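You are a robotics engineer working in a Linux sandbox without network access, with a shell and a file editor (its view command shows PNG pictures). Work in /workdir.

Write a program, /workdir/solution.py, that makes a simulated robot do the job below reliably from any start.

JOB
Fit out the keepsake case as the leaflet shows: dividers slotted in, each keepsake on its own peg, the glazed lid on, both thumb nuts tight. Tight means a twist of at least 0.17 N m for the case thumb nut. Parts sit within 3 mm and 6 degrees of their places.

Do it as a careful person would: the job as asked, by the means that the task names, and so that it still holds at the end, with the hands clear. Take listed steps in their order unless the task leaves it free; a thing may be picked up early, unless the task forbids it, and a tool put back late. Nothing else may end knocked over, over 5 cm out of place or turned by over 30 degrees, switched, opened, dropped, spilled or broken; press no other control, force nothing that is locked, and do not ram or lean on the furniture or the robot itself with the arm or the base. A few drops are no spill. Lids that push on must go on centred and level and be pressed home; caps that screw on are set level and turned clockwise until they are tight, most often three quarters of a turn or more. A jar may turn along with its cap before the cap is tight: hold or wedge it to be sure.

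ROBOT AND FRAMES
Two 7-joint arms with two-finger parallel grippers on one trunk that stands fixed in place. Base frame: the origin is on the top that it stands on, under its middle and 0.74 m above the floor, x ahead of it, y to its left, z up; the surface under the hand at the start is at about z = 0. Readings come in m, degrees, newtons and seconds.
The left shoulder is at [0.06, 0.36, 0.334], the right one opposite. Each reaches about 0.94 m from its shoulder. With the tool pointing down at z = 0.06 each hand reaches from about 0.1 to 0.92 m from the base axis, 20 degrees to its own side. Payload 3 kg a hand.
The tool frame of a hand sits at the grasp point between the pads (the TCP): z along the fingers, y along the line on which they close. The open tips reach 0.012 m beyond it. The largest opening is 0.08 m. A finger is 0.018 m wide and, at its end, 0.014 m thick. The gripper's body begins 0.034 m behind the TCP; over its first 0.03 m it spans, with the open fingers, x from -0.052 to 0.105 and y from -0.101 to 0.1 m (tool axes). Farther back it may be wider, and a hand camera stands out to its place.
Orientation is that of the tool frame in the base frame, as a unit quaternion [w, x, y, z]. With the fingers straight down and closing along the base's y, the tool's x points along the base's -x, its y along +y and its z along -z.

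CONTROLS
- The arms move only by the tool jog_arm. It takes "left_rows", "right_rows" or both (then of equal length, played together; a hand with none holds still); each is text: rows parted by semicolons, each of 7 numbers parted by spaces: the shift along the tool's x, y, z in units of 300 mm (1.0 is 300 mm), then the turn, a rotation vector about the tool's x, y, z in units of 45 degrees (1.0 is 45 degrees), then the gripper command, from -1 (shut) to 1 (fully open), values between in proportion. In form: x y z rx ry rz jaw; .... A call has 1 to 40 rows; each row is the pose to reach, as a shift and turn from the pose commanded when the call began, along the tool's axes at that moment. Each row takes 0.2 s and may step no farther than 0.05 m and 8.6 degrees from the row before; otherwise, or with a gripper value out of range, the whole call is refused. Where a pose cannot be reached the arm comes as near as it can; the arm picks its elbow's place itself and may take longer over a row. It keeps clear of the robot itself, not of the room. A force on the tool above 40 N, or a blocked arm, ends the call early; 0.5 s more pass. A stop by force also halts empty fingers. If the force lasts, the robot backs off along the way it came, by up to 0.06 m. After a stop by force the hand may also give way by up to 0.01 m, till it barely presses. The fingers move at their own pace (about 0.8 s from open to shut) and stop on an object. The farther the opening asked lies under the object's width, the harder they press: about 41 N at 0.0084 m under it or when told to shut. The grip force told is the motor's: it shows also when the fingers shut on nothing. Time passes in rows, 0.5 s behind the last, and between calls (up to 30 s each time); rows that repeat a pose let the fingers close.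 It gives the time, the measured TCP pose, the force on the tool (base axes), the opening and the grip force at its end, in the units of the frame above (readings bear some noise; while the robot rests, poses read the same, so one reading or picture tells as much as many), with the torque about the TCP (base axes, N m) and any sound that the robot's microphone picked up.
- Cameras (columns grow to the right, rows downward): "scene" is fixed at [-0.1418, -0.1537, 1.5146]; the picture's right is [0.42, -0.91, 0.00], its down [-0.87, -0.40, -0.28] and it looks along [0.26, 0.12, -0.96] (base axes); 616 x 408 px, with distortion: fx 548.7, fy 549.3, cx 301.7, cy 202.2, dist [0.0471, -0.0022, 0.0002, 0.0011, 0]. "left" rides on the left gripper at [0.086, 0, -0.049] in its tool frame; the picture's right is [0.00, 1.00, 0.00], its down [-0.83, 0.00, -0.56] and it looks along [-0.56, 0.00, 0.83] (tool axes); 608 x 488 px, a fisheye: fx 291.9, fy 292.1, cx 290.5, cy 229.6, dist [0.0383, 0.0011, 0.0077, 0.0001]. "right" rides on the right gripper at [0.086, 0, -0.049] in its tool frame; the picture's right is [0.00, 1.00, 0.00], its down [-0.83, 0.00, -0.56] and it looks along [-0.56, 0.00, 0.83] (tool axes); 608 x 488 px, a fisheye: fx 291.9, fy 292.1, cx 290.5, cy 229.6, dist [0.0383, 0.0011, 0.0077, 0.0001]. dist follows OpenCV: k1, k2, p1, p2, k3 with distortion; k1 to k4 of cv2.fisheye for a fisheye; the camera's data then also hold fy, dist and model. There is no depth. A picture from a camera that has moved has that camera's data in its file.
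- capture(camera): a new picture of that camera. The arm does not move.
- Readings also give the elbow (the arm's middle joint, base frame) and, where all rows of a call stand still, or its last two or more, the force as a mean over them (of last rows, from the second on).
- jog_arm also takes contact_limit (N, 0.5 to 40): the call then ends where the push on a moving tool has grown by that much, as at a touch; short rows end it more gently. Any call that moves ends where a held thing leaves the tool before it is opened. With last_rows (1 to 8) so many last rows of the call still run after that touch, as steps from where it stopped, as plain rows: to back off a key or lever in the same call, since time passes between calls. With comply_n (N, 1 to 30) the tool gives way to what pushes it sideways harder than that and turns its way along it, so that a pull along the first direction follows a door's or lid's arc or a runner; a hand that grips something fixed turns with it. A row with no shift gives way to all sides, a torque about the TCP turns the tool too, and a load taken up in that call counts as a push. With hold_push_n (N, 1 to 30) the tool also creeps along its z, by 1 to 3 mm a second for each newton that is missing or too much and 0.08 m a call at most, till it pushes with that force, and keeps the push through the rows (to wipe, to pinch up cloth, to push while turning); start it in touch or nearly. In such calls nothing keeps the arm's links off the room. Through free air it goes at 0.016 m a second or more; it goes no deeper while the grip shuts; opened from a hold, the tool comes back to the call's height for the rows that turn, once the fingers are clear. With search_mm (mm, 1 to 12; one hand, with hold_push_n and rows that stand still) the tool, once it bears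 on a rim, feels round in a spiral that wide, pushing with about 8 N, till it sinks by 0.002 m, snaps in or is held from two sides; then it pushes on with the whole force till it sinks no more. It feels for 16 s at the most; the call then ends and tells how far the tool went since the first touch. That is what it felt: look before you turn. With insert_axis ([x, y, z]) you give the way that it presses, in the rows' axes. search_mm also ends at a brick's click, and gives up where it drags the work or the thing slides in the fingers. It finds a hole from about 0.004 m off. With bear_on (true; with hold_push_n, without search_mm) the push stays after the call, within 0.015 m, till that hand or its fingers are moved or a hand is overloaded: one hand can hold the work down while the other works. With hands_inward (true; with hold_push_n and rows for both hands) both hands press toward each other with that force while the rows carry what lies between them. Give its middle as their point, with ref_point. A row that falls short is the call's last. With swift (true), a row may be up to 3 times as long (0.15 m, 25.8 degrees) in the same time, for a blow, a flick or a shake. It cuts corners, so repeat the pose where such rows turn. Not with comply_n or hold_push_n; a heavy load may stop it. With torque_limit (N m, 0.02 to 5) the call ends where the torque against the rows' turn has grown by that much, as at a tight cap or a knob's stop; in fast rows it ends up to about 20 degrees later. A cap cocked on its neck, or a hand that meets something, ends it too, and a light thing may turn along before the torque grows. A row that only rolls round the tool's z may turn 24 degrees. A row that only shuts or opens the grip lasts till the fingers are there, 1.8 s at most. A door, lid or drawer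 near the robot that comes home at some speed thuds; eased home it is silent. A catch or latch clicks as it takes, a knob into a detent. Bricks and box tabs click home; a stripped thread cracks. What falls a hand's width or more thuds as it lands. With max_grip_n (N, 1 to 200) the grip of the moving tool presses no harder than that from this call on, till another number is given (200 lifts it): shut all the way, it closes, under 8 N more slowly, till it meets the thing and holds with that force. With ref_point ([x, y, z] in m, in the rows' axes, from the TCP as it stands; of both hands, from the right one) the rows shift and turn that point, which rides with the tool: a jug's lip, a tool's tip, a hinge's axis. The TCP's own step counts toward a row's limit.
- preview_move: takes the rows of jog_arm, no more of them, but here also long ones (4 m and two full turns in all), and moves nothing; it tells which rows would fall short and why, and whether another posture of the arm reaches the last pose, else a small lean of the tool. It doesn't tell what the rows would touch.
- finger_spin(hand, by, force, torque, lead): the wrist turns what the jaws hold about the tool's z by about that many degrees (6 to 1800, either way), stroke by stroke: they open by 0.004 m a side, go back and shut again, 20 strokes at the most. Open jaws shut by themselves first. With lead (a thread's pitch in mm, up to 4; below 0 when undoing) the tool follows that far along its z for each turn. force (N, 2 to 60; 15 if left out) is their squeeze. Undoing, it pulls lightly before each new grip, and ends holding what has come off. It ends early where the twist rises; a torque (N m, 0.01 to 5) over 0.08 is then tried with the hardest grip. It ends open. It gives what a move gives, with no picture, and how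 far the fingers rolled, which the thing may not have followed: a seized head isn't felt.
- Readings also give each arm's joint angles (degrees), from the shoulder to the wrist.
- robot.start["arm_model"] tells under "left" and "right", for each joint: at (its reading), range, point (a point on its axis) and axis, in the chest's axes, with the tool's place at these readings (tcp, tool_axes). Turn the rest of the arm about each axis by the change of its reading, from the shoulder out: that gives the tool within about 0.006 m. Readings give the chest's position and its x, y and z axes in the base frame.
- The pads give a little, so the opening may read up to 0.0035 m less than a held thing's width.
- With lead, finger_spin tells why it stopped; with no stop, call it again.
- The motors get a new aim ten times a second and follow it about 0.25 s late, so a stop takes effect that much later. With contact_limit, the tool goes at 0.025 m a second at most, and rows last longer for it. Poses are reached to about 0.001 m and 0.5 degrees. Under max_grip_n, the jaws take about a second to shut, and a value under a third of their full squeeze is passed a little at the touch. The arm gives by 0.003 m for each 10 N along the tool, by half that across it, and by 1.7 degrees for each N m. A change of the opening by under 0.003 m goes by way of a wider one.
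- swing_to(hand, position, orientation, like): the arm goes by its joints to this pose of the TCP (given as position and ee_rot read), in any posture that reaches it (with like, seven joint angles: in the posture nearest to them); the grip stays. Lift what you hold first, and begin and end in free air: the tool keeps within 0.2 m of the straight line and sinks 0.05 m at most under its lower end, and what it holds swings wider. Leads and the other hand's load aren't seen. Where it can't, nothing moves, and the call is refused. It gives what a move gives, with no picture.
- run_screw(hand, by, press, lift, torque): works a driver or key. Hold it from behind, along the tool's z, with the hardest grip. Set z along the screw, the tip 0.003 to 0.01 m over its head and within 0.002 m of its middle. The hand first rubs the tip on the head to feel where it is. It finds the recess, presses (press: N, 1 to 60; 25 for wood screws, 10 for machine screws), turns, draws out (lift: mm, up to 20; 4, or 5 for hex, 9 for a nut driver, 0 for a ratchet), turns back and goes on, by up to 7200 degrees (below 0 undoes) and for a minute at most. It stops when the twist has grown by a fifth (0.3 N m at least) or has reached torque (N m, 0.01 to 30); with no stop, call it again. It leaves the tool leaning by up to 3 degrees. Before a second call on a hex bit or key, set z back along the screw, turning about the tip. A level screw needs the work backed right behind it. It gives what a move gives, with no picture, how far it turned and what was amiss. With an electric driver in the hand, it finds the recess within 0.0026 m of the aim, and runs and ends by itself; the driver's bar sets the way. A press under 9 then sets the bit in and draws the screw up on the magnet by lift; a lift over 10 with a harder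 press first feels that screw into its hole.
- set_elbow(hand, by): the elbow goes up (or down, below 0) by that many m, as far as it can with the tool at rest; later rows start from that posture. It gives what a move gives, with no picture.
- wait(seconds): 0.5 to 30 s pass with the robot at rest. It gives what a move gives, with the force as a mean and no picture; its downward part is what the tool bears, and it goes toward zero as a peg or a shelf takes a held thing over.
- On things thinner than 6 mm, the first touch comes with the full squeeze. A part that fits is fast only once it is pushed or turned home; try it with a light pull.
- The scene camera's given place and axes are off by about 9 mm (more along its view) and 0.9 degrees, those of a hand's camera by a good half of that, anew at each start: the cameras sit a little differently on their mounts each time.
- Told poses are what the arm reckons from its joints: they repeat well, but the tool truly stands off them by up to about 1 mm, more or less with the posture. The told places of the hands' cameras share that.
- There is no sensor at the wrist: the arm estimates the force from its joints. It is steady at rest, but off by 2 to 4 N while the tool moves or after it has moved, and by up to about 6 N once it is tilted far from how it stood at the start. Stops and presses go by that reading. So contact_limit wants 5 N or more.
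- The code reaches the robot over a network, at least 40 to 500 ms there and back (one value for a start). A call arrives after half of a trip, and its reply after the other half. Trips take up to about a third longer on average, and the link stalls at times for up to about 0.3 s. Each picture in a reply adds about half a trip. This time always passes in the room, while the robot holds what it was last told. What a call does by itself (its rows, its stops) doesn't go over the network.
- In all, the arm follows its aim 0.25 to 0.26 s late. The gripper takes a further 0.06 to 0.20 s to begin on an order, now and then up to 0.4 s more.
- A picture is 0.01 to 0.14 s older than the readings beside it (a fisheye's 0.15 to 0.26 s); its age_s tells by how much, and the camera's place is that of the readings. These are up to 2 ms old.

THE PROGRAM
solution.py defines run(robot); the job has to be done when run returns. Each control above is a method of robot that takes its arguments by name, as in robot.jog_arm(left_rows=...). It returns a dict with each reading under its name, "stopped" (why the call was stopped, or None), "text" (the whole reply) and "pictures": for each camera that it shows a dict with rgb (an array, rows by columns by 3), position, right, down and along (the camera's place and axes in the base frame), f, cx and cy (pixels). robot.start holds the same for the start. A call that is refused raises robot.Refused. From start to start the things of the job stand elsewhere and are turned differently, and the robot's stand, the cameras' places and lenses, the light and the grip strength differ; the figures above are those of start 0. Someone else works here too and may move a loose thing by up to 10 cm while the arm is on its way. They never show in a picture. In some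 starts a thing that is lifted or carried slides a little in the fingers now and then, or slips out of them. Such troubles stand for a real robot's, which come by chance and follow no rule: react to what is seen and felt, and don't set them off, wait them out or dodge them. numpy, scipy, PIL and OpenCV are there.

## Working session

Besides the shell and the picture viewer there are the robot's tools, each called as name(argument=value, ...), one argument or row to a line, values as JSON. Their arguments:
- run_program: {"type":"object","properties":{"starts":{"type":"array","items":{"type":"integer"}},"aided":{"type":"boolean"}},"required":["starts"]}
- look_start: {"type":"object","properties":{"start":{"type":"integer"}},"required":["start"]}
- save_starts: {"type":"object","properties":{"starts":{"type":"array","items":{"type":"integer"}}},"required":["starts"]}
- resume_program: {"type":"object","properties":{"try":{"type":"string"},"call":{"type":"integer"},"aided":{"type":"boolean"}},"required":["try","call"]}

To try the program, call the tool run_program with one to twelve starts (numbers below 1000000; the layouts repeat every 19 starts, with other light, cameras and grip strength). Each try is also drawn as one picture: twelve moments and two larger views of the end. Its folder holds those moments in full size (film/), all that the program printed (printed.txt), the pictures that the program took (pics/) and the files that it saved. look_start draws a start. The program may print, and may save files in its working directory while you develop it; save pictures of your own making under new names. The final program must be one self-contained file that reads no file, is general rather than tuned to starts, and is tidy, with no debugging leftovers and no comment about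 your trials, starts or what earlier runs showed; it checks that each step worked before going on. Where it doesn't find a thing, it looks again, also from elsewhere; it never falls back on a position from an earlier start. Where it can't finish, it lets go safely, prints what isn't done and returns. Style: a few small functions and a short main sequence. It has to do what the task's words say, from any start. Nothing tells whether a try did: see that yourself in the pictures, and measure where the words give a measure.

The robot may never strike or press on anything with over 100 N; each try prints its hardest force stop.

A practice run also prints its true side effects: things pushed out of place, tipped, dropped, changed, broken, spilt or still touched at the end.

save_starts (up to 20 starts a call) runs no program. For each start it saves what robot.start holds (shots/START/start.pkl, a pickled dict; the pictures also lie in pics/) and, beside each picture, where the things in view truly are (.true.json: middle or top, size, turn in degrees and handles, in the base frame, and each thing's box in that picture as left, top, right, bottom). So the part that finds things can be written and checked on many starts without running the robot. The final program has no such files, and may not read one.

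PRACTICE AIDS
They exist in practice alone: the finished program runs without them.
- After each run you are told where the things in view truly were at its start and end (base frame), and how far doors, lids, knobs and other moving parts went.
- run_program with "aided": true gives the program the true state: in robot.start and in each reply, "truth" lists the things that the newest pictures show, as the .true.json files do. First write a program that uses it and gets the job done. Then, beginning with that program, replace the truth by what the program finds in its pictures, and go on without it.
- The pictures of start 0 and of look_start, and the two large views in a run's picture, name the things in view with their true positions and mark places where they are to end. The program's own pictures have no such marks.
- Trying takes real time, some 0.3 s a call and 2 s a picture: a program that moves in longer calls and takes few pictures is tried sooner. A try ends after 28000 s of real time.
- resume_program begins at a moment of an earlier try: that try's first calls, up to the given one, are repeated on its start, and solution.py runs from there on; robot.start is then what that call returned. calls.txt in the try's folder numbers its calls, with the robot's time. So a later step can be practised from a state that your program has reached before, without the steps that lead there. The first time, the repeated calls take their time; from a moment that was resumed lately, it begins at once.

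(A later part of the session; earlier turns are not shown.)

```bash
cd /workdir/dev; cat hook.py mk.sh devlib.py
```

```text
# ---------------------------------------------------------------- DEV ONLY
import pickle, time, traceback, builtins, resource
np.set_printoptions(precision=4, suppress=True, linewidth=250)
def P(T): return np.r_[T[:3,3]*1000,Rotation.from_matrix(T[:3,:3]).as_euler('ZYX',degrees=True)].round(1).tolist()
def mm(v): return (v*[1e3,1e3,1e3,1,1,1]).round(1).tolist()
TN={'case':'keepsake case','lid':'glazed case lid','thumb nut':'case thumb nut'}
LOG=open('log.txt','w',buffering=1); DEV=dict(fits=[],states=[],depth=0)
def log(*a): builtins.print('#%d t%.0f'%(DEV['spy'].n,DEV['spy'].last['time_s']),*a,file=LOG)
def print(*a): log('PRINT',*a); builtins.print(*a)
class Spy:
    def __init__(s, robot):
        s.r=robot; s.start=robot.start; s.Refused=robot.Refused; s.n=0; s.shots={}; s.last=robot.start; s.truth={}; DEV['spy']=s; s.note(robot.start)
    def note(s,r):
        names={t['name'] for t in r.get('truth') or []}
        b=DEV.get('bench')
        for n in names:
            new=[t for t in r['truth'] if t['name']==n]; old=s.truth.get(n)
            if old and not (b and b.load and TN.get(b.load.name,b.load.name)==n):
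                for t in new:
                    o=min(old,key=lambda o:np.linalg.norm(np.subtract(o['centre'],t['centre'])))
                    if np.linalg.norm(np.subtract(o['centre'],t['centre']))>.0025 and len(new)<=len(old) and not (b and DEV.get('part') and TN.get(DEV['part'].name,DEV['part'].name)==n and t['centre'][2]>.025 and abs(t['centre'][0]-b.case.pose[0,3])<.08): log('TRUTH-CHANGE',n,o['centre'],'->',t['centre'],'tilt',t['tilt'])
            if old and len(new)<len(old): 
                for t in new: old=sorted(old,key=lambda o:np.linalg.norm(np.subtract(o['centre'],t['centre'])))[1:]
                new=new+old
            s.truth[n]=new
    def __getattr__(s,name):
        def call(**kw):
            r=getattr(s.r,name)(**kw); s.n+=1
            if name=='capture':
                h=kw['camera']; c={k:v for k,v in r['pictures'][h].items() if k!='rgb'}; c.update(truth=r.get('truth'),hand=h,opening=s.last.get(h+'_opening'),call=s.n)
                s.shots[s.n]=c; s.note(r)
            elif name!='preview_move':
                s.last=r
                extra=[l[:200] for l in r['text'].split('\n') if l.strip() and not l.startswith(('left_','right_','chest','time_s','truth','stops so far')) and 'joints allow' not in l and 'as much as was asked' not in l]
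                if extra or (r['stopped'] and 'as much as was asked' not in r['stopped']): log(name,'STOP' if r['stopped'] else '',r['stopped'],extra)
            elif 'every row is in reach' not in r: log('preview',r['text'][:160].replace('\n',' '))
            return r
        return call
def nearest_truth(name,c):
    ts=DEV['spy'].truth.get(TN.get(name,name))
    return min(ts,key=lambda t:np.linalg.norm(np.subtract(t['centre'],c))) if ts else None
def terr(thing,pose=None):
    pose=thing.pose if pose is None else pose
    if pose is None: return 'NONE '+str([(t['centre'],t['tilt']) for t in DEV['spy'].truth.get(TN.get(thing.name,thing.name),[])])
    c=(pose@thing.kind.middle)[:3,3]; t=nearest_truth(thing.name,c)
    if t is None: return 'at %s tilt %d'%((c*1e3).round().tolist(),lean(pose))
    e=(c-t['centre'])*1e3; bad=np.linalg.norm(e[:2])>6 or abs(lean(pose)-t['tilt'])>15
    return '%sat %s err %s tilt %d/%d'%('BAD ' if bad else '',(c*1e3).round().tolist(),e.round(1).tolist(),lean(pose),t['tilt'])
def state(b):
    return dict(call=DEV['spy'].n,arm=b.arm.side,mounts=[a.mount for a in b.arms],gaps=[a.gap for a in b.arms],case=b.case.pose,mat=b.mat,parts=[(p.pose,p.seated) for p in b.parts],fix=[(('leaflet' if s is LEAFLET else 'holder'),p) for s,p in b.fixtures[3:]])
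def dump(): pickle.dump(dict(shots=DEV['spy'].shots,states=DEV['states']),open('meta.pkl','wb'))
def watch(name,after=None,before=None,owner=None):
    old=getattr(owner,name) if owner else globals()[name]
    def new(*a,**k):
        n=len(DEV['fits']); pre=before(*a) if before else None
        try: r=old(*a,**k)
        except Trouble as e:
            log(name,'TROUBLE',e,' '.join(DEV['fits'][n:][-12:])); raise
        if after:
            m=after(r,pre,*a)
            if m is not None: log(name,m,'|',' '.join(DEV['fits'][n:][-12:]))
        return r
    setattr(owner,name,new) if owner else globals().__setitem__(name,new)
_fit=fit
def fit(*a,**k):
    r=_fit(*a,**k); DEV['fits'].append('%s%.2f/%d'%('' if lean(r.pose)<3 else '%d:'%lean(r.pose),r.support,r.count)); DEV['fit']=r; return r
def pre_install(b,p):
    DEV['part']=p; DEV['states'].append(state(b)); dump(); log('=====',p.name,'cpu %.0f'%time.process_time())
def held(b): return str(P(FINGERS_DOWN@b.in_hand))+' '+terr(b.load,b.arm.tool@b.in_hand)
watch('search',lambda r,_,b,t,s: t.name+' '+terr(t))
watch('calibrate',lambda r,_,b,v: '%s mount %s case %s'%(b.arm.side,P(b.arm.mount),P(b.case.pose)))
watch('install',None,pre_install)
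watch('approach',lambda r,_,b,p: '%s %s direct %s'%(b.arm.side,mm(b.arm.aim),r[1]))
watch('close_look',lambda r,_,b,p: terr(p))
watch('close_in',lambda r,_,b,p,g,v: terr(p))
watch('take',lambda r,_,b,p: 'width %.1f in hand %s'%(b.width*1e3,P(FINGERS_DOWN@b.in_hand)))
watch('look_at_load',lambda r,pre,b: 'change %s %s'%(P(inverse(pre)@b.in_hand),terr(b.load,b.arm.tool@b.in_hand)),lambda b:b.in_hand)
watch('take_aim',lambda r,_,b,p: 'goal %s case %s %s'%(mm(r),P(b.case.pose)[:4],(nearest_truth('case',np.zeros(3)) or {}).get('centre')))
watch('lower',lambda r,_,a,s,*k: 'left %.1f lag %s F %s'%(r*1e3,mm(a.at-s)[:4],DEV['spy'].last[a.side+'_contact_force']),owner=Arm)
watch('set_down',lambda r,p,b: terr(p),lambda b:b.load)
watch('check_seat',lambda r,_,b,p: terr(p)+' fit '+str(P(inverse(p.pose)@DEV['fit'].pose)))
watch('tighten',lambda r,_,b,p: str(DEV['spy'].truth.get('case thumb nut')))
watch('make_out',lambda r,_,b,v: 'mat %s case %s'%(P(b.mat),P(b.case.pose)))
_Bench=Bench
class Bench(_Bench):
    def __init__(s,*a): super().__init__(*a); DEV['bench']=s
_run=run
def run(robot):
    robot=Spy(robot)
    try: globals().get('main',_run)(robot)
    except Exception: print(traceback.format_exc())
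    log('END cpu %.0f rss %.0f MB'%(time.process_time(),resource.getrusage(resource.RUSAGE_SELF).ru_maxrss/1e3)); dump()
#!/bin/bash
# mk.sh test.py : build solution.py from modules + dev hook + test
cd /workdir/dev; cat p[0-9]_*.py hook.py "$@" > ../solution.py; python -c "import ast;ast.parse(open('../solution.py').read())"
import pickle, glob, sys, time, json, os
D=os.path.dirname(os.path.abspath(__file__))
for f in sorted(glob.glob(D+'/p[0-9]_*.py')): exec(compile(open(f).read(),f,'exec'))
np.set_printoptions(precision=4,suppress=True,linewidth=200)
def grid(ims,n,out='/tmp/a.png'):
    h=max(i.shape[0] for i in ims); w=max(i.shape[1] for i in ims)
    W=np.zeros((h*((len(ims)+n-1)//n),w*n,3),np.uint8)
    for k,i in enumerate(ims): W[k//n*h:k//n*h+i.shape[0],k%n*w:k%n*w+i.shape[1]]=i
    cv2.imwrite(out,W)
def overlay(view,items,size=None,out=300,label='',gain=1.0):
    """items: (shape,pose); crop round the first unless size is None"""
    pts=[view.project(apply(p,edge_scan(s,p,view)[0])) for s,p in items]
    if size is None: o=np.zeros(2); sc=out/608; w,h=608,488
    else:
        s,p=items[0]; c=apply(p,[0,0,getattr(s,'height',0.02)/2]); w=h=size/np.linalg.norm(c-view.camera[:3,3])*300; o=view.project(c)-w/2; sc=out/w
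    im=cv2.warpAffine(view.image[...,::-1],np.array([[sc,0,-o[0]*sc],[0,sc,-o[1]*sc]]),(int(w*sc),int(h*sc)),flags=cv2.INTER_CUBIC)
    im=(255*(np.clip(im,0,255)/255)**(1/gain)).astype(np.uint8)
    for q,col in zip(pts,itertools.cycle([(0,255,0),(0,0,255),(255,255,0)])):
        for p in q: cv2.circle(im,tuple(np.round((p-o)*sc*16).astype(int)),12,col,-1,cv2.LINE_AA,4)
    im=np.ascontiguousarray(im[::-1,::-1]); cv2.putText(im,label,(3,13),0,.45,(0,255,255),1); return im
def P(T): return np.r_[T[:3,3]*1000,Rotation.from_matrix(T[:3,:3]).as_euler('ZYX',degrees=True)].round(2)
def true_pose(t): return frame(*t['centre'][:2],t['foot_top_z'][0],t['yaw'])
def load(path):
    s=pickle.load(open(path,'rb')); T={}
    for c in s.values():
        for t in c.get('truth') or []: T.setdefault(t['name'],[]); (t not in T[t['name']]) and T[t['name']].append(t)
    return s,T

def loadrun(run):
    d=pickle.load(open(f'{D}/../runs/{run}/shots.pkl','rb'))
    for c in d['shots'].values(): c['rgb']=cv2.imdecode(c['rgb'],1)
    return d
```

```bash
cd /workdir/runs; ls; for s in 0 4 6; do echo == $s; wc -l 017_start$s/log.txt; done; grep -v " search " 017_start0/log.txt | sed -n '120,260p' | cut -c1-260
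```

```text
002_start0
003_start0
004_start0
005_start16
006_start0
007_start1
007_start4
008_start0
009_start0
010_start0
011_start0
012_start0
013_start0
014_start0
015_start0
016_start0
017_start0
017_start4
017_start6
== 0
461 017_start0/log.txt
== 4
237 017_start4/log.txt
== 6
363 017_start6/log.txt
#401 t675 ===== short divider cpu 242
#403 t678 approach right [243.6, 217.2, 144.9, 89.9, 1.0, 0.7] direct True | 
#405 t680 close_look at [242.0, 195.0, 22.0] err [0.0, -0.3, -0.2] tilt 0/0 | 1.00/89
#411 t686 close_in at [242.0, 195.0, 21.0] err [0.1, -0.3, -1.0] tilt 0/0 | 1.00/164 1.00/89 0.98/252 0.97/87
#414 t691 take width 3.2 in hand [-18.9, 0.0, -26.4, 179.8, 0.3, 0.1] | 1.00/89 1.00/164 1.00/89 0.98/252 0.97/87
#418 t696 look_at_load change [0.4, -0.2, 0.3, -0.2, -0.6, -0.1] at [405.0, 47.0, 80.0] err [-0.1, 0.6, -0.5] tilt 0/1 | 0.88/66
#418 t696 take_aim goal [424.8, 47.1, 43.0, -0.1, -0.5, -0.1] case [406.4, 109.0, 9.0, -90.8] [0.407, 0.109, 0.046] | 0.88/66 0.82/367
#420 t701 lower left 27.4 lag [1.6, -0.0, 27.4, -0.1] F [2.0, -0.1, 0.8] | 
#425 t705 look_at_load change [0.7, 0.0, 1.7, 0.0, -1.5, -0.4] at [404.0, 46.0, 82.0] err [0.5, 0.3, -2.4] tilt 1/8 | 0.68/66
#425 t705 take_aim goal [424.8, 47.2, 42.0, -0.1, -1.9, -0.5] case [406.4, 109.0, 9.0, -90.7] [0.406, 0.109, 0.046] | 0.68/66 0.79/367
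#427 t713 lower left 12.7 lag [0.1, 0.0, 12.7, 0.2] F [-0.4, 0.1, 0.1] | 
#432 t717 look_at_load change [1.0, 0.1, -0.1, 0.4, -0.9, 1.9] BAD at [405.0, 47.0, 80.0] err [0.7, -0.4, -7.2] tilt 2/20 | 0.56/68
#432 t717 take_aim goal [426.2, 46.2, 42.2, -0.4, -2.7, 1.4] case [407.0, 108.7, 9.0, -90.6] [0.406, 0.109, 0.046] | 0.56/68 0.80/402
#434 t725 lower left 11.9 lag [0.3, 0.7, 11.9, 0.0] F [-0.5, 0.4, 0.6] | 
#439 t729 look_at_load change [1.3, -0.0, 0.5, 0.2, -1.7, 0.2] BAD at [405.0, 46.0, 80.0] err [-0.5, 0.1, -7.6] tilt 1/19 | 0.56/68
#439 t729 take_aim goal [426.8, 45.5, 42.1, -0.8, -4.4, 1.7] case [407.0, 108.3, 9.0, -90.7] [0.406, 0.109, 0.046] | 0.56/68 0.80/409
#441 t737 lower left 11.5 lag [-0.8, 0.0, 11.5, -0.1] F [-3.3, 1.3, 1.1] | 
#446 t746 TRUTH-CHANGE long divider [0.406, 0.109, 0.03] -> [0.408, 0.107, 0.039] tilt 4
#446 t746 TRUTH-CHANGE keepsake case [0.406, 0.109, 0.046] -> [0.408, 0.107, 0.046] tilt 0
#446 t746 look_at_load change [-1.6, -0.0, -0.3, -0.1, 1.0, -0.0] BAD at [406.0, 46.0, 80.0] err [-0.4, -0.5, -8.3] tilt 1/19 | 0.57/67
#446 t746 take_aim goal [389.2, 45.3, 42.6, 179.6, -3.1, 1.7] case [408.9, 106.2, 9.0, -90.5] [0.408, 0.107, 0.046] | 0.57/67 0.66/325
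#448 t753 lower left 12.1 lag [0.7, 0.0, 12.1, 0.2] F [-0.8, 0.4, 1.6] | 
#450 t756 preview right hand would fall short: row 17, 18, 19, 20 (row 17: joint 7 at its end (1 is at the shoulder); short by 0.001 m and 55.0 degrees; another posture of the ar
#454 t758 TRUTH-CHANGE long divider [0.408, 0.107, 0.039] -> [0.408, 0.106, 0.03] tilt 0
#454 t758 look_at_load change [-0.4, 0.0, -0.4, 0.1, 0.5, 0.1] BAD at [408.0, 44.0, 79.0] err [-1.3, -0.6, -8.8] tilt 0/20 | 0.54/68
#454 t758 take_aim goal [389.4, 44.7, 41.8, 179.5, -3.0, 1.5] case [408.8, 105.6, 9.0, -90.6] [0.408, 0.107, 0.046] | 0.54/68 0.83/331
#456 t766 lower left 12.9 lag [0.5, 0.6, 12.9, -0.2] F [-0.1, -0.4, 0.5] | 
#461 t770 TRUTH-CHANGE long divider [0.408, 0.106, 0.03] -> [0.408, 0.107, 0.038] tilt 4
#461 t770 look_at_load change [-0.8, -0.0, -0.6, -0.0, 0.8, -0.0] BAD at [408.0, 43.0, 80.0] err [-1.4, -1.0, -9.1] tilt 0/21 | 0.53/68
#461 t770 take_aim goal [389.8, 45.6, 43.4, 179.5, -1.9, 1.8] case [408.9, 106.4, 9.0, -90.5] [0.408, 0.107, 0.046] | 0.53/68 0.62/328
#463 t778 lower left 11.9 lag [1.3, -0.3, 11.9, 0.1] F [2.3, -0.2, 0.6] | 
#468 t782 TRUTH-CHANGE long divider [0.408, 0.107, 0.038] -> [0.407, 0.107, 0.03] tilt 0
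#468 t782 look_at_load change [0.3, -0.0, -0.5, 0.0, -0.5, -0.0] BAD at [408.0, 45.0, 79.0] err [-1.0, -1.3, -9.9] tilt 0/21 | 0.58/69
#468 t782 take_aim goal [387.9, 45.2, 43.4, 178.7, -2.8, 1.6] case [407.5, 106.0, 9.0, -91.1] [0.406, 0.107, 0.046] | 0.58/69 0.77/374
#470 t790 lower left 11.3 lag [0.7, 0.6, 11.3, 0.1] F [0.7, 0.1, 0.5] | 
#475 t794 look_at_load change [-1.3, 0.0, -0.9, -0.0, 1.6, -0.0] BAD at [405.0, 43.0, 79.0] err [-1.8, -0.5, -11.2] tilt 1/21 | 0.57/68
#475 t794 take_aim goal [387.9, 45.3, 42.8, 178.9, -1.2, 1.5] case [407.1, 106.0, 9.0, -91.1] [0.406, 0.107, 0.046] | 0.57/68 0.77/342
#477 t802 lower left 11.8 lag [0.7, 0.0, 11.8, -0.4] F [0.2, -0.2, 1.8] | 
#478 t804 PRINT short divider: it does not go in
#484 t816 lower left 9.4 lag [0.1, -0.9, 9.4, 0.5] F [-1.0, -1.2, 3.0] | 
#487 t820 set_down BAD at [321.0, -141.0, 22.0] err [81.6, 77.8, 0.0] tilt 0/0 | 
#491 t825 TRUTH-CHANGE short divider [0.239, -0.219, 0.022] -> [0.316, -0.15, 0.022] tilt 0
#512 t849 make_out mat [346.6, 114.7, -0.1, 179.9, -0.0, 0.0] case [405.6, 107.2, 9.0, -90.6, 0.0, 0.0] | 0.68/347 82:0.53/398 93:0.59/397 178:0.72/355 0.71/344 88:0.56/403 96:0.53/398 177:0.77/340 0.71/344 88:0.56/403 96:0.53/398 177:0.77/340
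#514 t884 approach left [305.0, -166.2, 143.9, -119.9, -0.2, 0.2] direct True | 
#516 t886 close_look at [315.0, -150.0, 21.0] err [-0.5, 0.2, -0.8] tilt 0/0 | 1.00/77
#522 t892 close_in at [315.0, -150.0, 20.0] err [-0.7, 0.1, -1.7] tilt 0/0 | 0.97/152 1.00/75 0.91/265 0.92/96
#525 t897 take width 3.2 in hand [-19.4, -0.3, -26.5, -0.1, -0.6, -0.7] | 1.00/77 0.97/152 1.00/75 0.91/265 0.92/96
#529 t904 look_at_load change [-0.9, 0.6, 1.1, -0.0, 1.0, 1.0] at [404.0, 45.0, 81.0] err [0.3, 0.4, -1.1] tilt 1/1 | 0.96/50
#529 t904 take_aim goal [426.5, 44.9, 42.3, -0.4, -0.4, -0.3] case [406.3, 106.9, 9.0, -90.6] [0.406, 0.107, 0.046] | 0.96/50 0.89/355
#531 t912 lower left -0.4 lag [0.4, -0.1, -0.4, 0.0] F [-0.2, -0.4, 3.0] | 
#537 t919 check_seat at [406.0, 45.0, 30.0] err [-0.3, -0.1, 0.0] tilt 0/0 fit [-0.0, -0.1, 0.0, -0.1, -0.0, 0.0] | 1.00/46
#537 t919 ===== short divider cpu 290
#539 t924 approach left [238.6, -198.7, 143.4, -90.9, 0.5, -0.6] direct True | 
#541 t925 close_look at [238.0, -219.0, 22.0] err [-0.7, 0.4, -0.2] tilt 0/0 | 0.93/103
#547 t932 close_in at [238.0, -219.0, 22.0] err [-0.6, 0.2, -0.3] tilt 0/0 | 0.92/205 0.87/102 0.90/307 0.86/102
#550 t936 take width 3.2 in hand [19.8, -0.1, -26.1, -0.3, 0.1, 0.0] | 0.93/103 0.92/205 0.87/102 0.90/307 0.86/102
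#554 t944 look_at_load change [-0.9, -0.1, 0.7, -0.0, 0.7, -0.2] at [405.0, 107.0, 81.0] err [-0.6, -0.2, 3.5] tilt 0/4 | 0.82/40
#554 t944 take_aim goal [387.3, 107.5, 42.1, -0.2, -0.7, 0.1] case [405.8, 107.1, 9.0, -90.6] [0.406, 0.107, 0.046] | 0.82/40 0.89/444
#556 t952 lower left 2.6 lag [-0.2, -0.0, 2.6, -0.0] F [-2.0, -1.2, 1.5] | 
#561 t957 look_at_load change [0.6, 0.0, 0.2, 0.0, -1.6, 0.0] at [407.0, 107.0, 80.0] err [-0.4, 0.2, 2.9] tilt 1/1 | 0.89/38
#561 t957 take_aim goal [387.8, 107.7, 42.0, -0.2, 0.8, 0.2] case [406.1, 107.2, 9.0, -90.7] [0.407, 0.107, 0.046] | 0.89/38 0.87/443
#563 t966 lower left 2.6 lag [-0.1, 0.0, 2.6, 0.0] F [-0.8, -1.0, 1.2] | 
#568 t971 look_at_load change [0.8, -0.0, 0.6, 0.0, -2.1, -0.2] at [407.0, 107.0, 80.0] err [-0.4, -0.2, 3.0] tilt 1/1 | 0.95/38
#568 t971 take_aim goal [388.4, 107.6, 42.2, -0.1, 3.1, 0.3] case [406.6, 107.4, 9.0, -90.6] [0.407, 0.107, 0.046] | 0.95/38 0.81/449
#570 t979 lower left 2.1 lag [0.2, 0.4, 2.1, -0.0] F [-0.9, -1.3, 1.5] | 
#576 t986 check_seat at [407.0, 107.0, 30.0] err [-1.4, 0.4, 0.0] tilt 0/0 fit [0.0, -0.3, 0.1, 0.2, -0.0, -0.0] | 1.00/65
#576 t986 ===== urchin shell cpu 292
#578 t991 approach left [271.0, -251.8, 131.1, -90.0, 0.0, -0.0] direct True | 
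#580 t992 close_look at [271.0, -250.0, 11.0] err [0.3, 0.9, 0.4] tilt 0/0 | 0.82/93 84:0.78/114 77:0.73/148 179:0.87/98 9:0.87/99
#586 t1000 close_in at [271.0, -250.0, 12.0] err [0.1, 1.0, 0.7] tilt 0/0 | 0.85/184 0.88/91 0.87/283 0.93/100
#589 t1004 take width 28.3 in hand [-0.6, 0.1, -22.4, 89.8, -0.2, 0.1] | 0.82/93 84:0.78/114 77:0.73/148 179:0.87/98 9:0.87/99 0.85/184 0.88/91 0.87/283 0.93/100
#593 t1011 look_at_load change [0.1, 0.5, 0.6, -0.0, -0.4, -1.1] at [435.0, 200.0, 78.0] err [-1.5, 1.3, 0.9] tilt 5/4 | 5:0.91/79
#593 t1011 take_aim goal [438.9, 198.1, 38.8, -45.1, 1.0, 4.3] case [406.2, 107.3, 9.0, -90.6] [0.407, 0.107, 0.046] | 5:0.91/79 0.90/423
#595 t1015 lower left 5.8 lag [-0.9, 0.9, 5.8, 0.1] F [-0.5, -2.1, -0.2] | 
#600 t1021 look_at_load change [-0.0, 0.2, 0.1, -0.0, -0.0, 0.1] at [438.0, 199.0, 78.0] err [-0.9, 1.9, 0.4] tilt 4/4 | 4:0.86/79
#600 t1021 take_aim goal [439.5, 198.3, 38.7, -45.2, 0.9, 4.2] case [406.5, 107.5, 9.0, -90.7] [0.408, 0.107, 0.046] | 4:0.86/79 0.90/442
#602 t1024 lower left 9.2 lag [0.5, 0.1, 9.2, 0.4] F [-1.4, -0.1, 1.2] | 
#607 t1030 look_at_load change [0.3, 0.5, -2.0, 0.0, -1.6, 1.0] at [437.0, 200.0, 77.0] err [-1.7, 1.8, 1.5] tilt 6/5 | 6:0.84/86
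#607 t1030 take_aim goal [439.3, 198.0, 40.6, -45.3, -0.1, 2.6] case [406.4, 107.2, 9.0, -90.7] [0.408, 0.107, 0.046] | 6:0.84/86 0.88/427
#608 t1032 jog_arm STOP stopped in row 4 (left hand): the force on the tool passed its limit at 40 N (the readings are from after the stop); the commanded pose is now the measured one ['stopped in row 4 (left hand): the force on the tool passed its limit at 40
#608 t1032 PRINT urchin shell: the left hand did not get through
#614 t1045 lower left 2.2 lag [1.0, -0.2, 2.2, 0.3] F [0.1, -1.6, 0.4] | 
#617 t1049 set_down BAD at [281.0, -180.0, 20.0] err [-157.5, -378.5, -55.0] tilt 0/5 | 
#621 t1056 TRUTH-CHANGE urchin shell [0.439, 0.198, 0.075] -> [0.28, -0.183, 0.02] tilt 0
#642 t1082 make_out mat [346.6, 114.7, -0.1, 179.9, -0.0, 0.0] case [407.1, 107.4, 9.0, -90.5, 0.0, 0.0] | 0.66/348 80:0.54/393 88:0.58/401 177:0.67/366 0.76/339 85:0.59/406 99:0.55/403 177:0.78/333 0.66/348 80:0.54/393 88:0.58/401 177:0.67/366
#645 t1128 approach left [277.1, -181.9, 139.0, -135.0, -0.0, 0.0] direct True | 
#647 t1129 close_look at [279.0, -182.0, 20.0] err [-0.8, 0.9, 0.1] tilt 0/0 | 0.78/91 85:0.62/112 86:0.68/130 177:0.84/96
#653 t1136 close_in at [280.0, -182.0, 20.0] err [-0.3, 1.2, 0.5] tilt 0/0 | 0.76/189 0.73/98 0.74/304 0.71/115
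#656 t1141 take width 28.4 in hand [-0.2, 0.1, -21.6, 135.3, -0.0, -0.4] | 0.78/91 85:0.62/112 86:0.68/130 177:0.84/96 0.76/189 0.73/98 0.74/304 0.71/115
#660 t1148 look_at_load change [1.2, 1.1, 0.8, -0.0, -0.1, -0.4] at [439.0, 201.0, 80.0] err [1.6, 1.1, 1.4] tilt 4/6 | 4:0.86/80
#660 t1148 take_aim goal [436.7, 197.5, 37.6, -136.2, 5.5, -0.6] case [406.2, 107.5, 9.0, -90.7] [0.408, 0.107, 0.046] | 4:0.86/80 0.84/310
#662 t1152 lower left 8.7 lag [-0.2, 0.7, 8.7, 0.0] F [0.6, -1.4, 0.1] | 
#667 t1158 look_at_load change [0.5, 0.2, 0.2, 0.0, -1.2, -0.6] at [438.0, 199.0, 78.0] err [1.8, 1.8, 0.8] tilt 3/4 | 3:0.87/79
#667 t1158 take_aim goal [437.1, 197.9, 37.3, -136.2, 2.8, -1.7] case [406.2, 107.6, 9.0, -90.6] [0.408, 0.107, 0.046] | 3:0.87/79 0.82/309
#669 t1161 lower left 8.4 lag [0.5, -0.2, 8.4, -0.2] F [-0.2, 0.0, 0.3] | 
#674 t1167 look_at_load change [0.1, 0.2, 0.1, -0.0, -0.3, 0.5] at [438.0, 200.0, 78.0] err [1.5, 1.5, 1.2] tilt 3/3 | 3:0.84/79
#674 t1167 take_aim goal [437.0, 197.6, 37.2, -136.3, 2.5, -1.7] case [406.3, 107.8, 9.0, -90.7] [0.408, 0.107, 0.046] | 3:0.84/79 0.82/307
#676 t1170 lower left 18.9 lag [0.3, -0.9, 18.9, -0.3] F [-2.9, -0.8, 4.5] | 
#681 t1175 look_at_load change [-0.2, -0.4, -0.2, -0.0, 0.1, -1.0] at [438.0, 200.0, 77.0] err [2.0, 1.9, 1.2] tilt 2/3 | 0.82/80
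#681 t1175 take_aim goal [437.5, 197.7, 37.4, -136.3, 3.2, -2.3] case [406.6, 107.6, 9.0, -90.7] [0.408, 0.107, 0.046] | 0.82/80 0.83/308
#683 t1178 lower left 10.6 lag [0.0, 0.4, 10.6, 0.1] F [-0.7, -1.1, -0.6] | 
#688 t1184 look_at_load change [0.8, 0.6, 0.4, 0.0, -2.0, -0.8] at [439.0, 201.0, 79.0] err [1.9, 2.5, 1.6] tilt 4/3 | 4:0.86/81
#688 t1184 take_aim goal [437.3, 197.0, 36.7, -136.2, 2.4, -4.3] case [406.6, 107.6, 9.0, -90.7] [0.408, 0.107, 0.046] | 4:0.86/81 0.84/310
#689 t1186 PRINT urchin shell: the left hand did not get through
#691 t1189 PRINT It could not be set down: the left hand did not get through
#719 t1225 make_out mat [346.6, 114.7, -0.1, 179.9, -0.0, 0.0] case [407.8, 107.4, 9.0, -90.6, 0.0, 0.0] | 0.67/348 100:0.57/363 85:0.56/400 176:0.70/375 0.75/340 84:0.60/406 97:0.58/400 176:0.80/337 0.67/348 100:0.57/363 85:0.56/400 176:0.70/375
#752 t1294 make_out mat [346.6, 114.7, -0.1, 179.9, -0.0, 0.0] case [408.7, 107.1, 9.0, -90.7, 0.0, 0.0] | 74:0.56/1089 178:0.82/727 0.63/717 89:0.54/825 174:0.67/707 0.72/787 85:0.57/876 99:0.60/877 176:0.73/788 0.63/717 89:0.54/825 174:0.67/707
#752 t1294 PRINT urchin shell: it is nowhere to be seen
#781 t1359 make_out mat [346.6, 114.7, -0.1, 179.9, -0.0, 0.0] case [407.6, 107.3, 9.0, -90.6, 0.0, 0.0] | 0.69/345 93:0.55/385 109:0.50/363 176:0.69/348 0.67/346 85:0.58/409 73:0.54/398 176:0.76/347 0.67/346 85:0.58/409 73:0.54/398 176:0.76/347
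#814 t1429 make_out mat [346.6, 114.7, -0.1, 179.9, -0.0, 0.0] case [408.3, 107.1, 9.0, -90.6, 0.0, 0.0] | 0.84/743 100:0.63/993 81:0.60/1102 177:0.82/723 0.63/721 175:0.67/699 0.76/784 94:0.49/861 87:0.49/864 177:0.76/789 0.63/721 175:0.67/699
#814 t1429 PRINT urchin shell: it is nowhere to be seen
#843 t1494 make_out mat [346.6, 114.7, -0.1, 179.9, -0.0, 0.0] case [407.8, 107.1, 9.0, -90.5, 0.0, 0.0] | 0.67/347 85:0.52/393 106:0.58/365 178:0.70/350 0.78/336 85:0.57/403 96:0.55/401 176:0.80/337 0.67/347 85:0.52/393 106:0.58/365 178:0.70/350
#876 t1564 make_out mat [346.6, 114.7, -0.1, 179.9, -0.0, 0.0] case [409.1, 106.9, 9.0, -90.8, 0.0, 0.0] | 0.87/750 68:0.60/1108 99:0.65/1094 176:0.89/730 0.65/714 174:0.68/698 0.78/784 101:0.60/849 94:0.61/876 176:0.77/788 0.65/714 174:0.68/698
#876 t1564 PRINT urchin shell: it is nowhere to be seen
#905 t1630 make_out mat [346.6, 114.7, -0.1, 179.9, -0.0, 0.0] case [407.4, 107.3, 9.0, -90.5, 0.0, 0.0] | 0.68/346 83:0.54/389 102:0.60/352 178:0.69/359 0.76/345 80:0.48/399 105:0.59/387 177:0.76/339 0.68/346 83:0.54/389 102:0.60/352 178:0.69/359
#938 t1701 make_out mat [346.6, 114.7, -0.1, 179.9, -0.0, 0.0] case [407.8, 107.1, 9.0, -90.5, 0.0, 0.0] | 0.65/721 91:0.54/826 87:0.53/824 174:0.67/700 0.75/786 98:0.61/854 96:0.61/871 178:0.75/787 0.65/721 91:0.54/826 87:0.53/824 174:0.67/700
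#938 t1701 PRINT urchin shell: it is nowhere to be seen
#967 t1767 make_out mat [346.6, 114.7, -0.1, 179.9, -0.0, 0.0] case [407.2, 107.2, 9.0, -90.6, 0.0, 0.0] | 0.68/346 89:0.52/400 111:0.60/361 179:0.75/346 0.71/347 82:0.58/402 98:0.55/402 176:0.72/342 0.71/347 82:0.58/402 98:0.55/402 176:0.72/342
#1000 t1838 make_out mat [346.6, 114.7, -0.1, 179.9, -0.0, 0.0] case [407.4, 107.0, 9.0, -90.4, 0.0, 0.0] | 0.85/748 102:0.64/1093 104:0.67/961 176:0.86/729 0.58/724 175:0.66/701 0.80/784 89:0.60/876 93:0.63/874 177:0.80/791 0.58/724 175:0.66/701
#1000 t1838 PRINT urchin shell: it is nowhere to be seen
#1029 t1903 make_out mat [346.6, 114.7, -0.1, 179.9, -0.0, 0.0] case [407.6, 107.2, 9.0, -90.5, 0.0, 0.0] | 0.66/348 101:0.61/350 93:0.58/385 177:0.70/344 0.73/344 84:0.56/404 96:0.56/404 176:0.78/341 0.66/348 101:0.61/350 93:0.58/385 177:0.70/344
#1062 t1973 make_out mat [346.6, 114.7, -0.1, 179.9, -0.0, 0.0] case [407.9, 106.9, 9.0, -90.5, 0.0, 0.0] | 0.86/745 104:0.59/1092 81:0.59/1073 177:0.84/727 0.61/720 175:0.67/703 0.77/785 98:0.60/858 102:0.61/873 177:0.76/787 0.61/720 175:0.67/703
#1062 t1973 PRINT urchin shell: it is nowhere to be seen
#1066 t2008 install TROUBLE the urchin shell could not be put in its place 0.86/745 104:0.59/1092 81:0.59/1073 177:0.84/727 0.61/720 175:0.67/703 0.77/785 98:0.60/858 102:0.61/873 177:0.76/787 0.61/720 175:0.67/703
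#1066 t2008 PRINT Stopped: the urchin shell could not be put in its place. Not done: urchin shell, pine cone, thread reel, table bell, bottle cork, chess pawn, toy lighthouse, painted egg, lid, thumb nut, thumb nut
#1066 t2008 END cpu 1008 rss 297 MB
```

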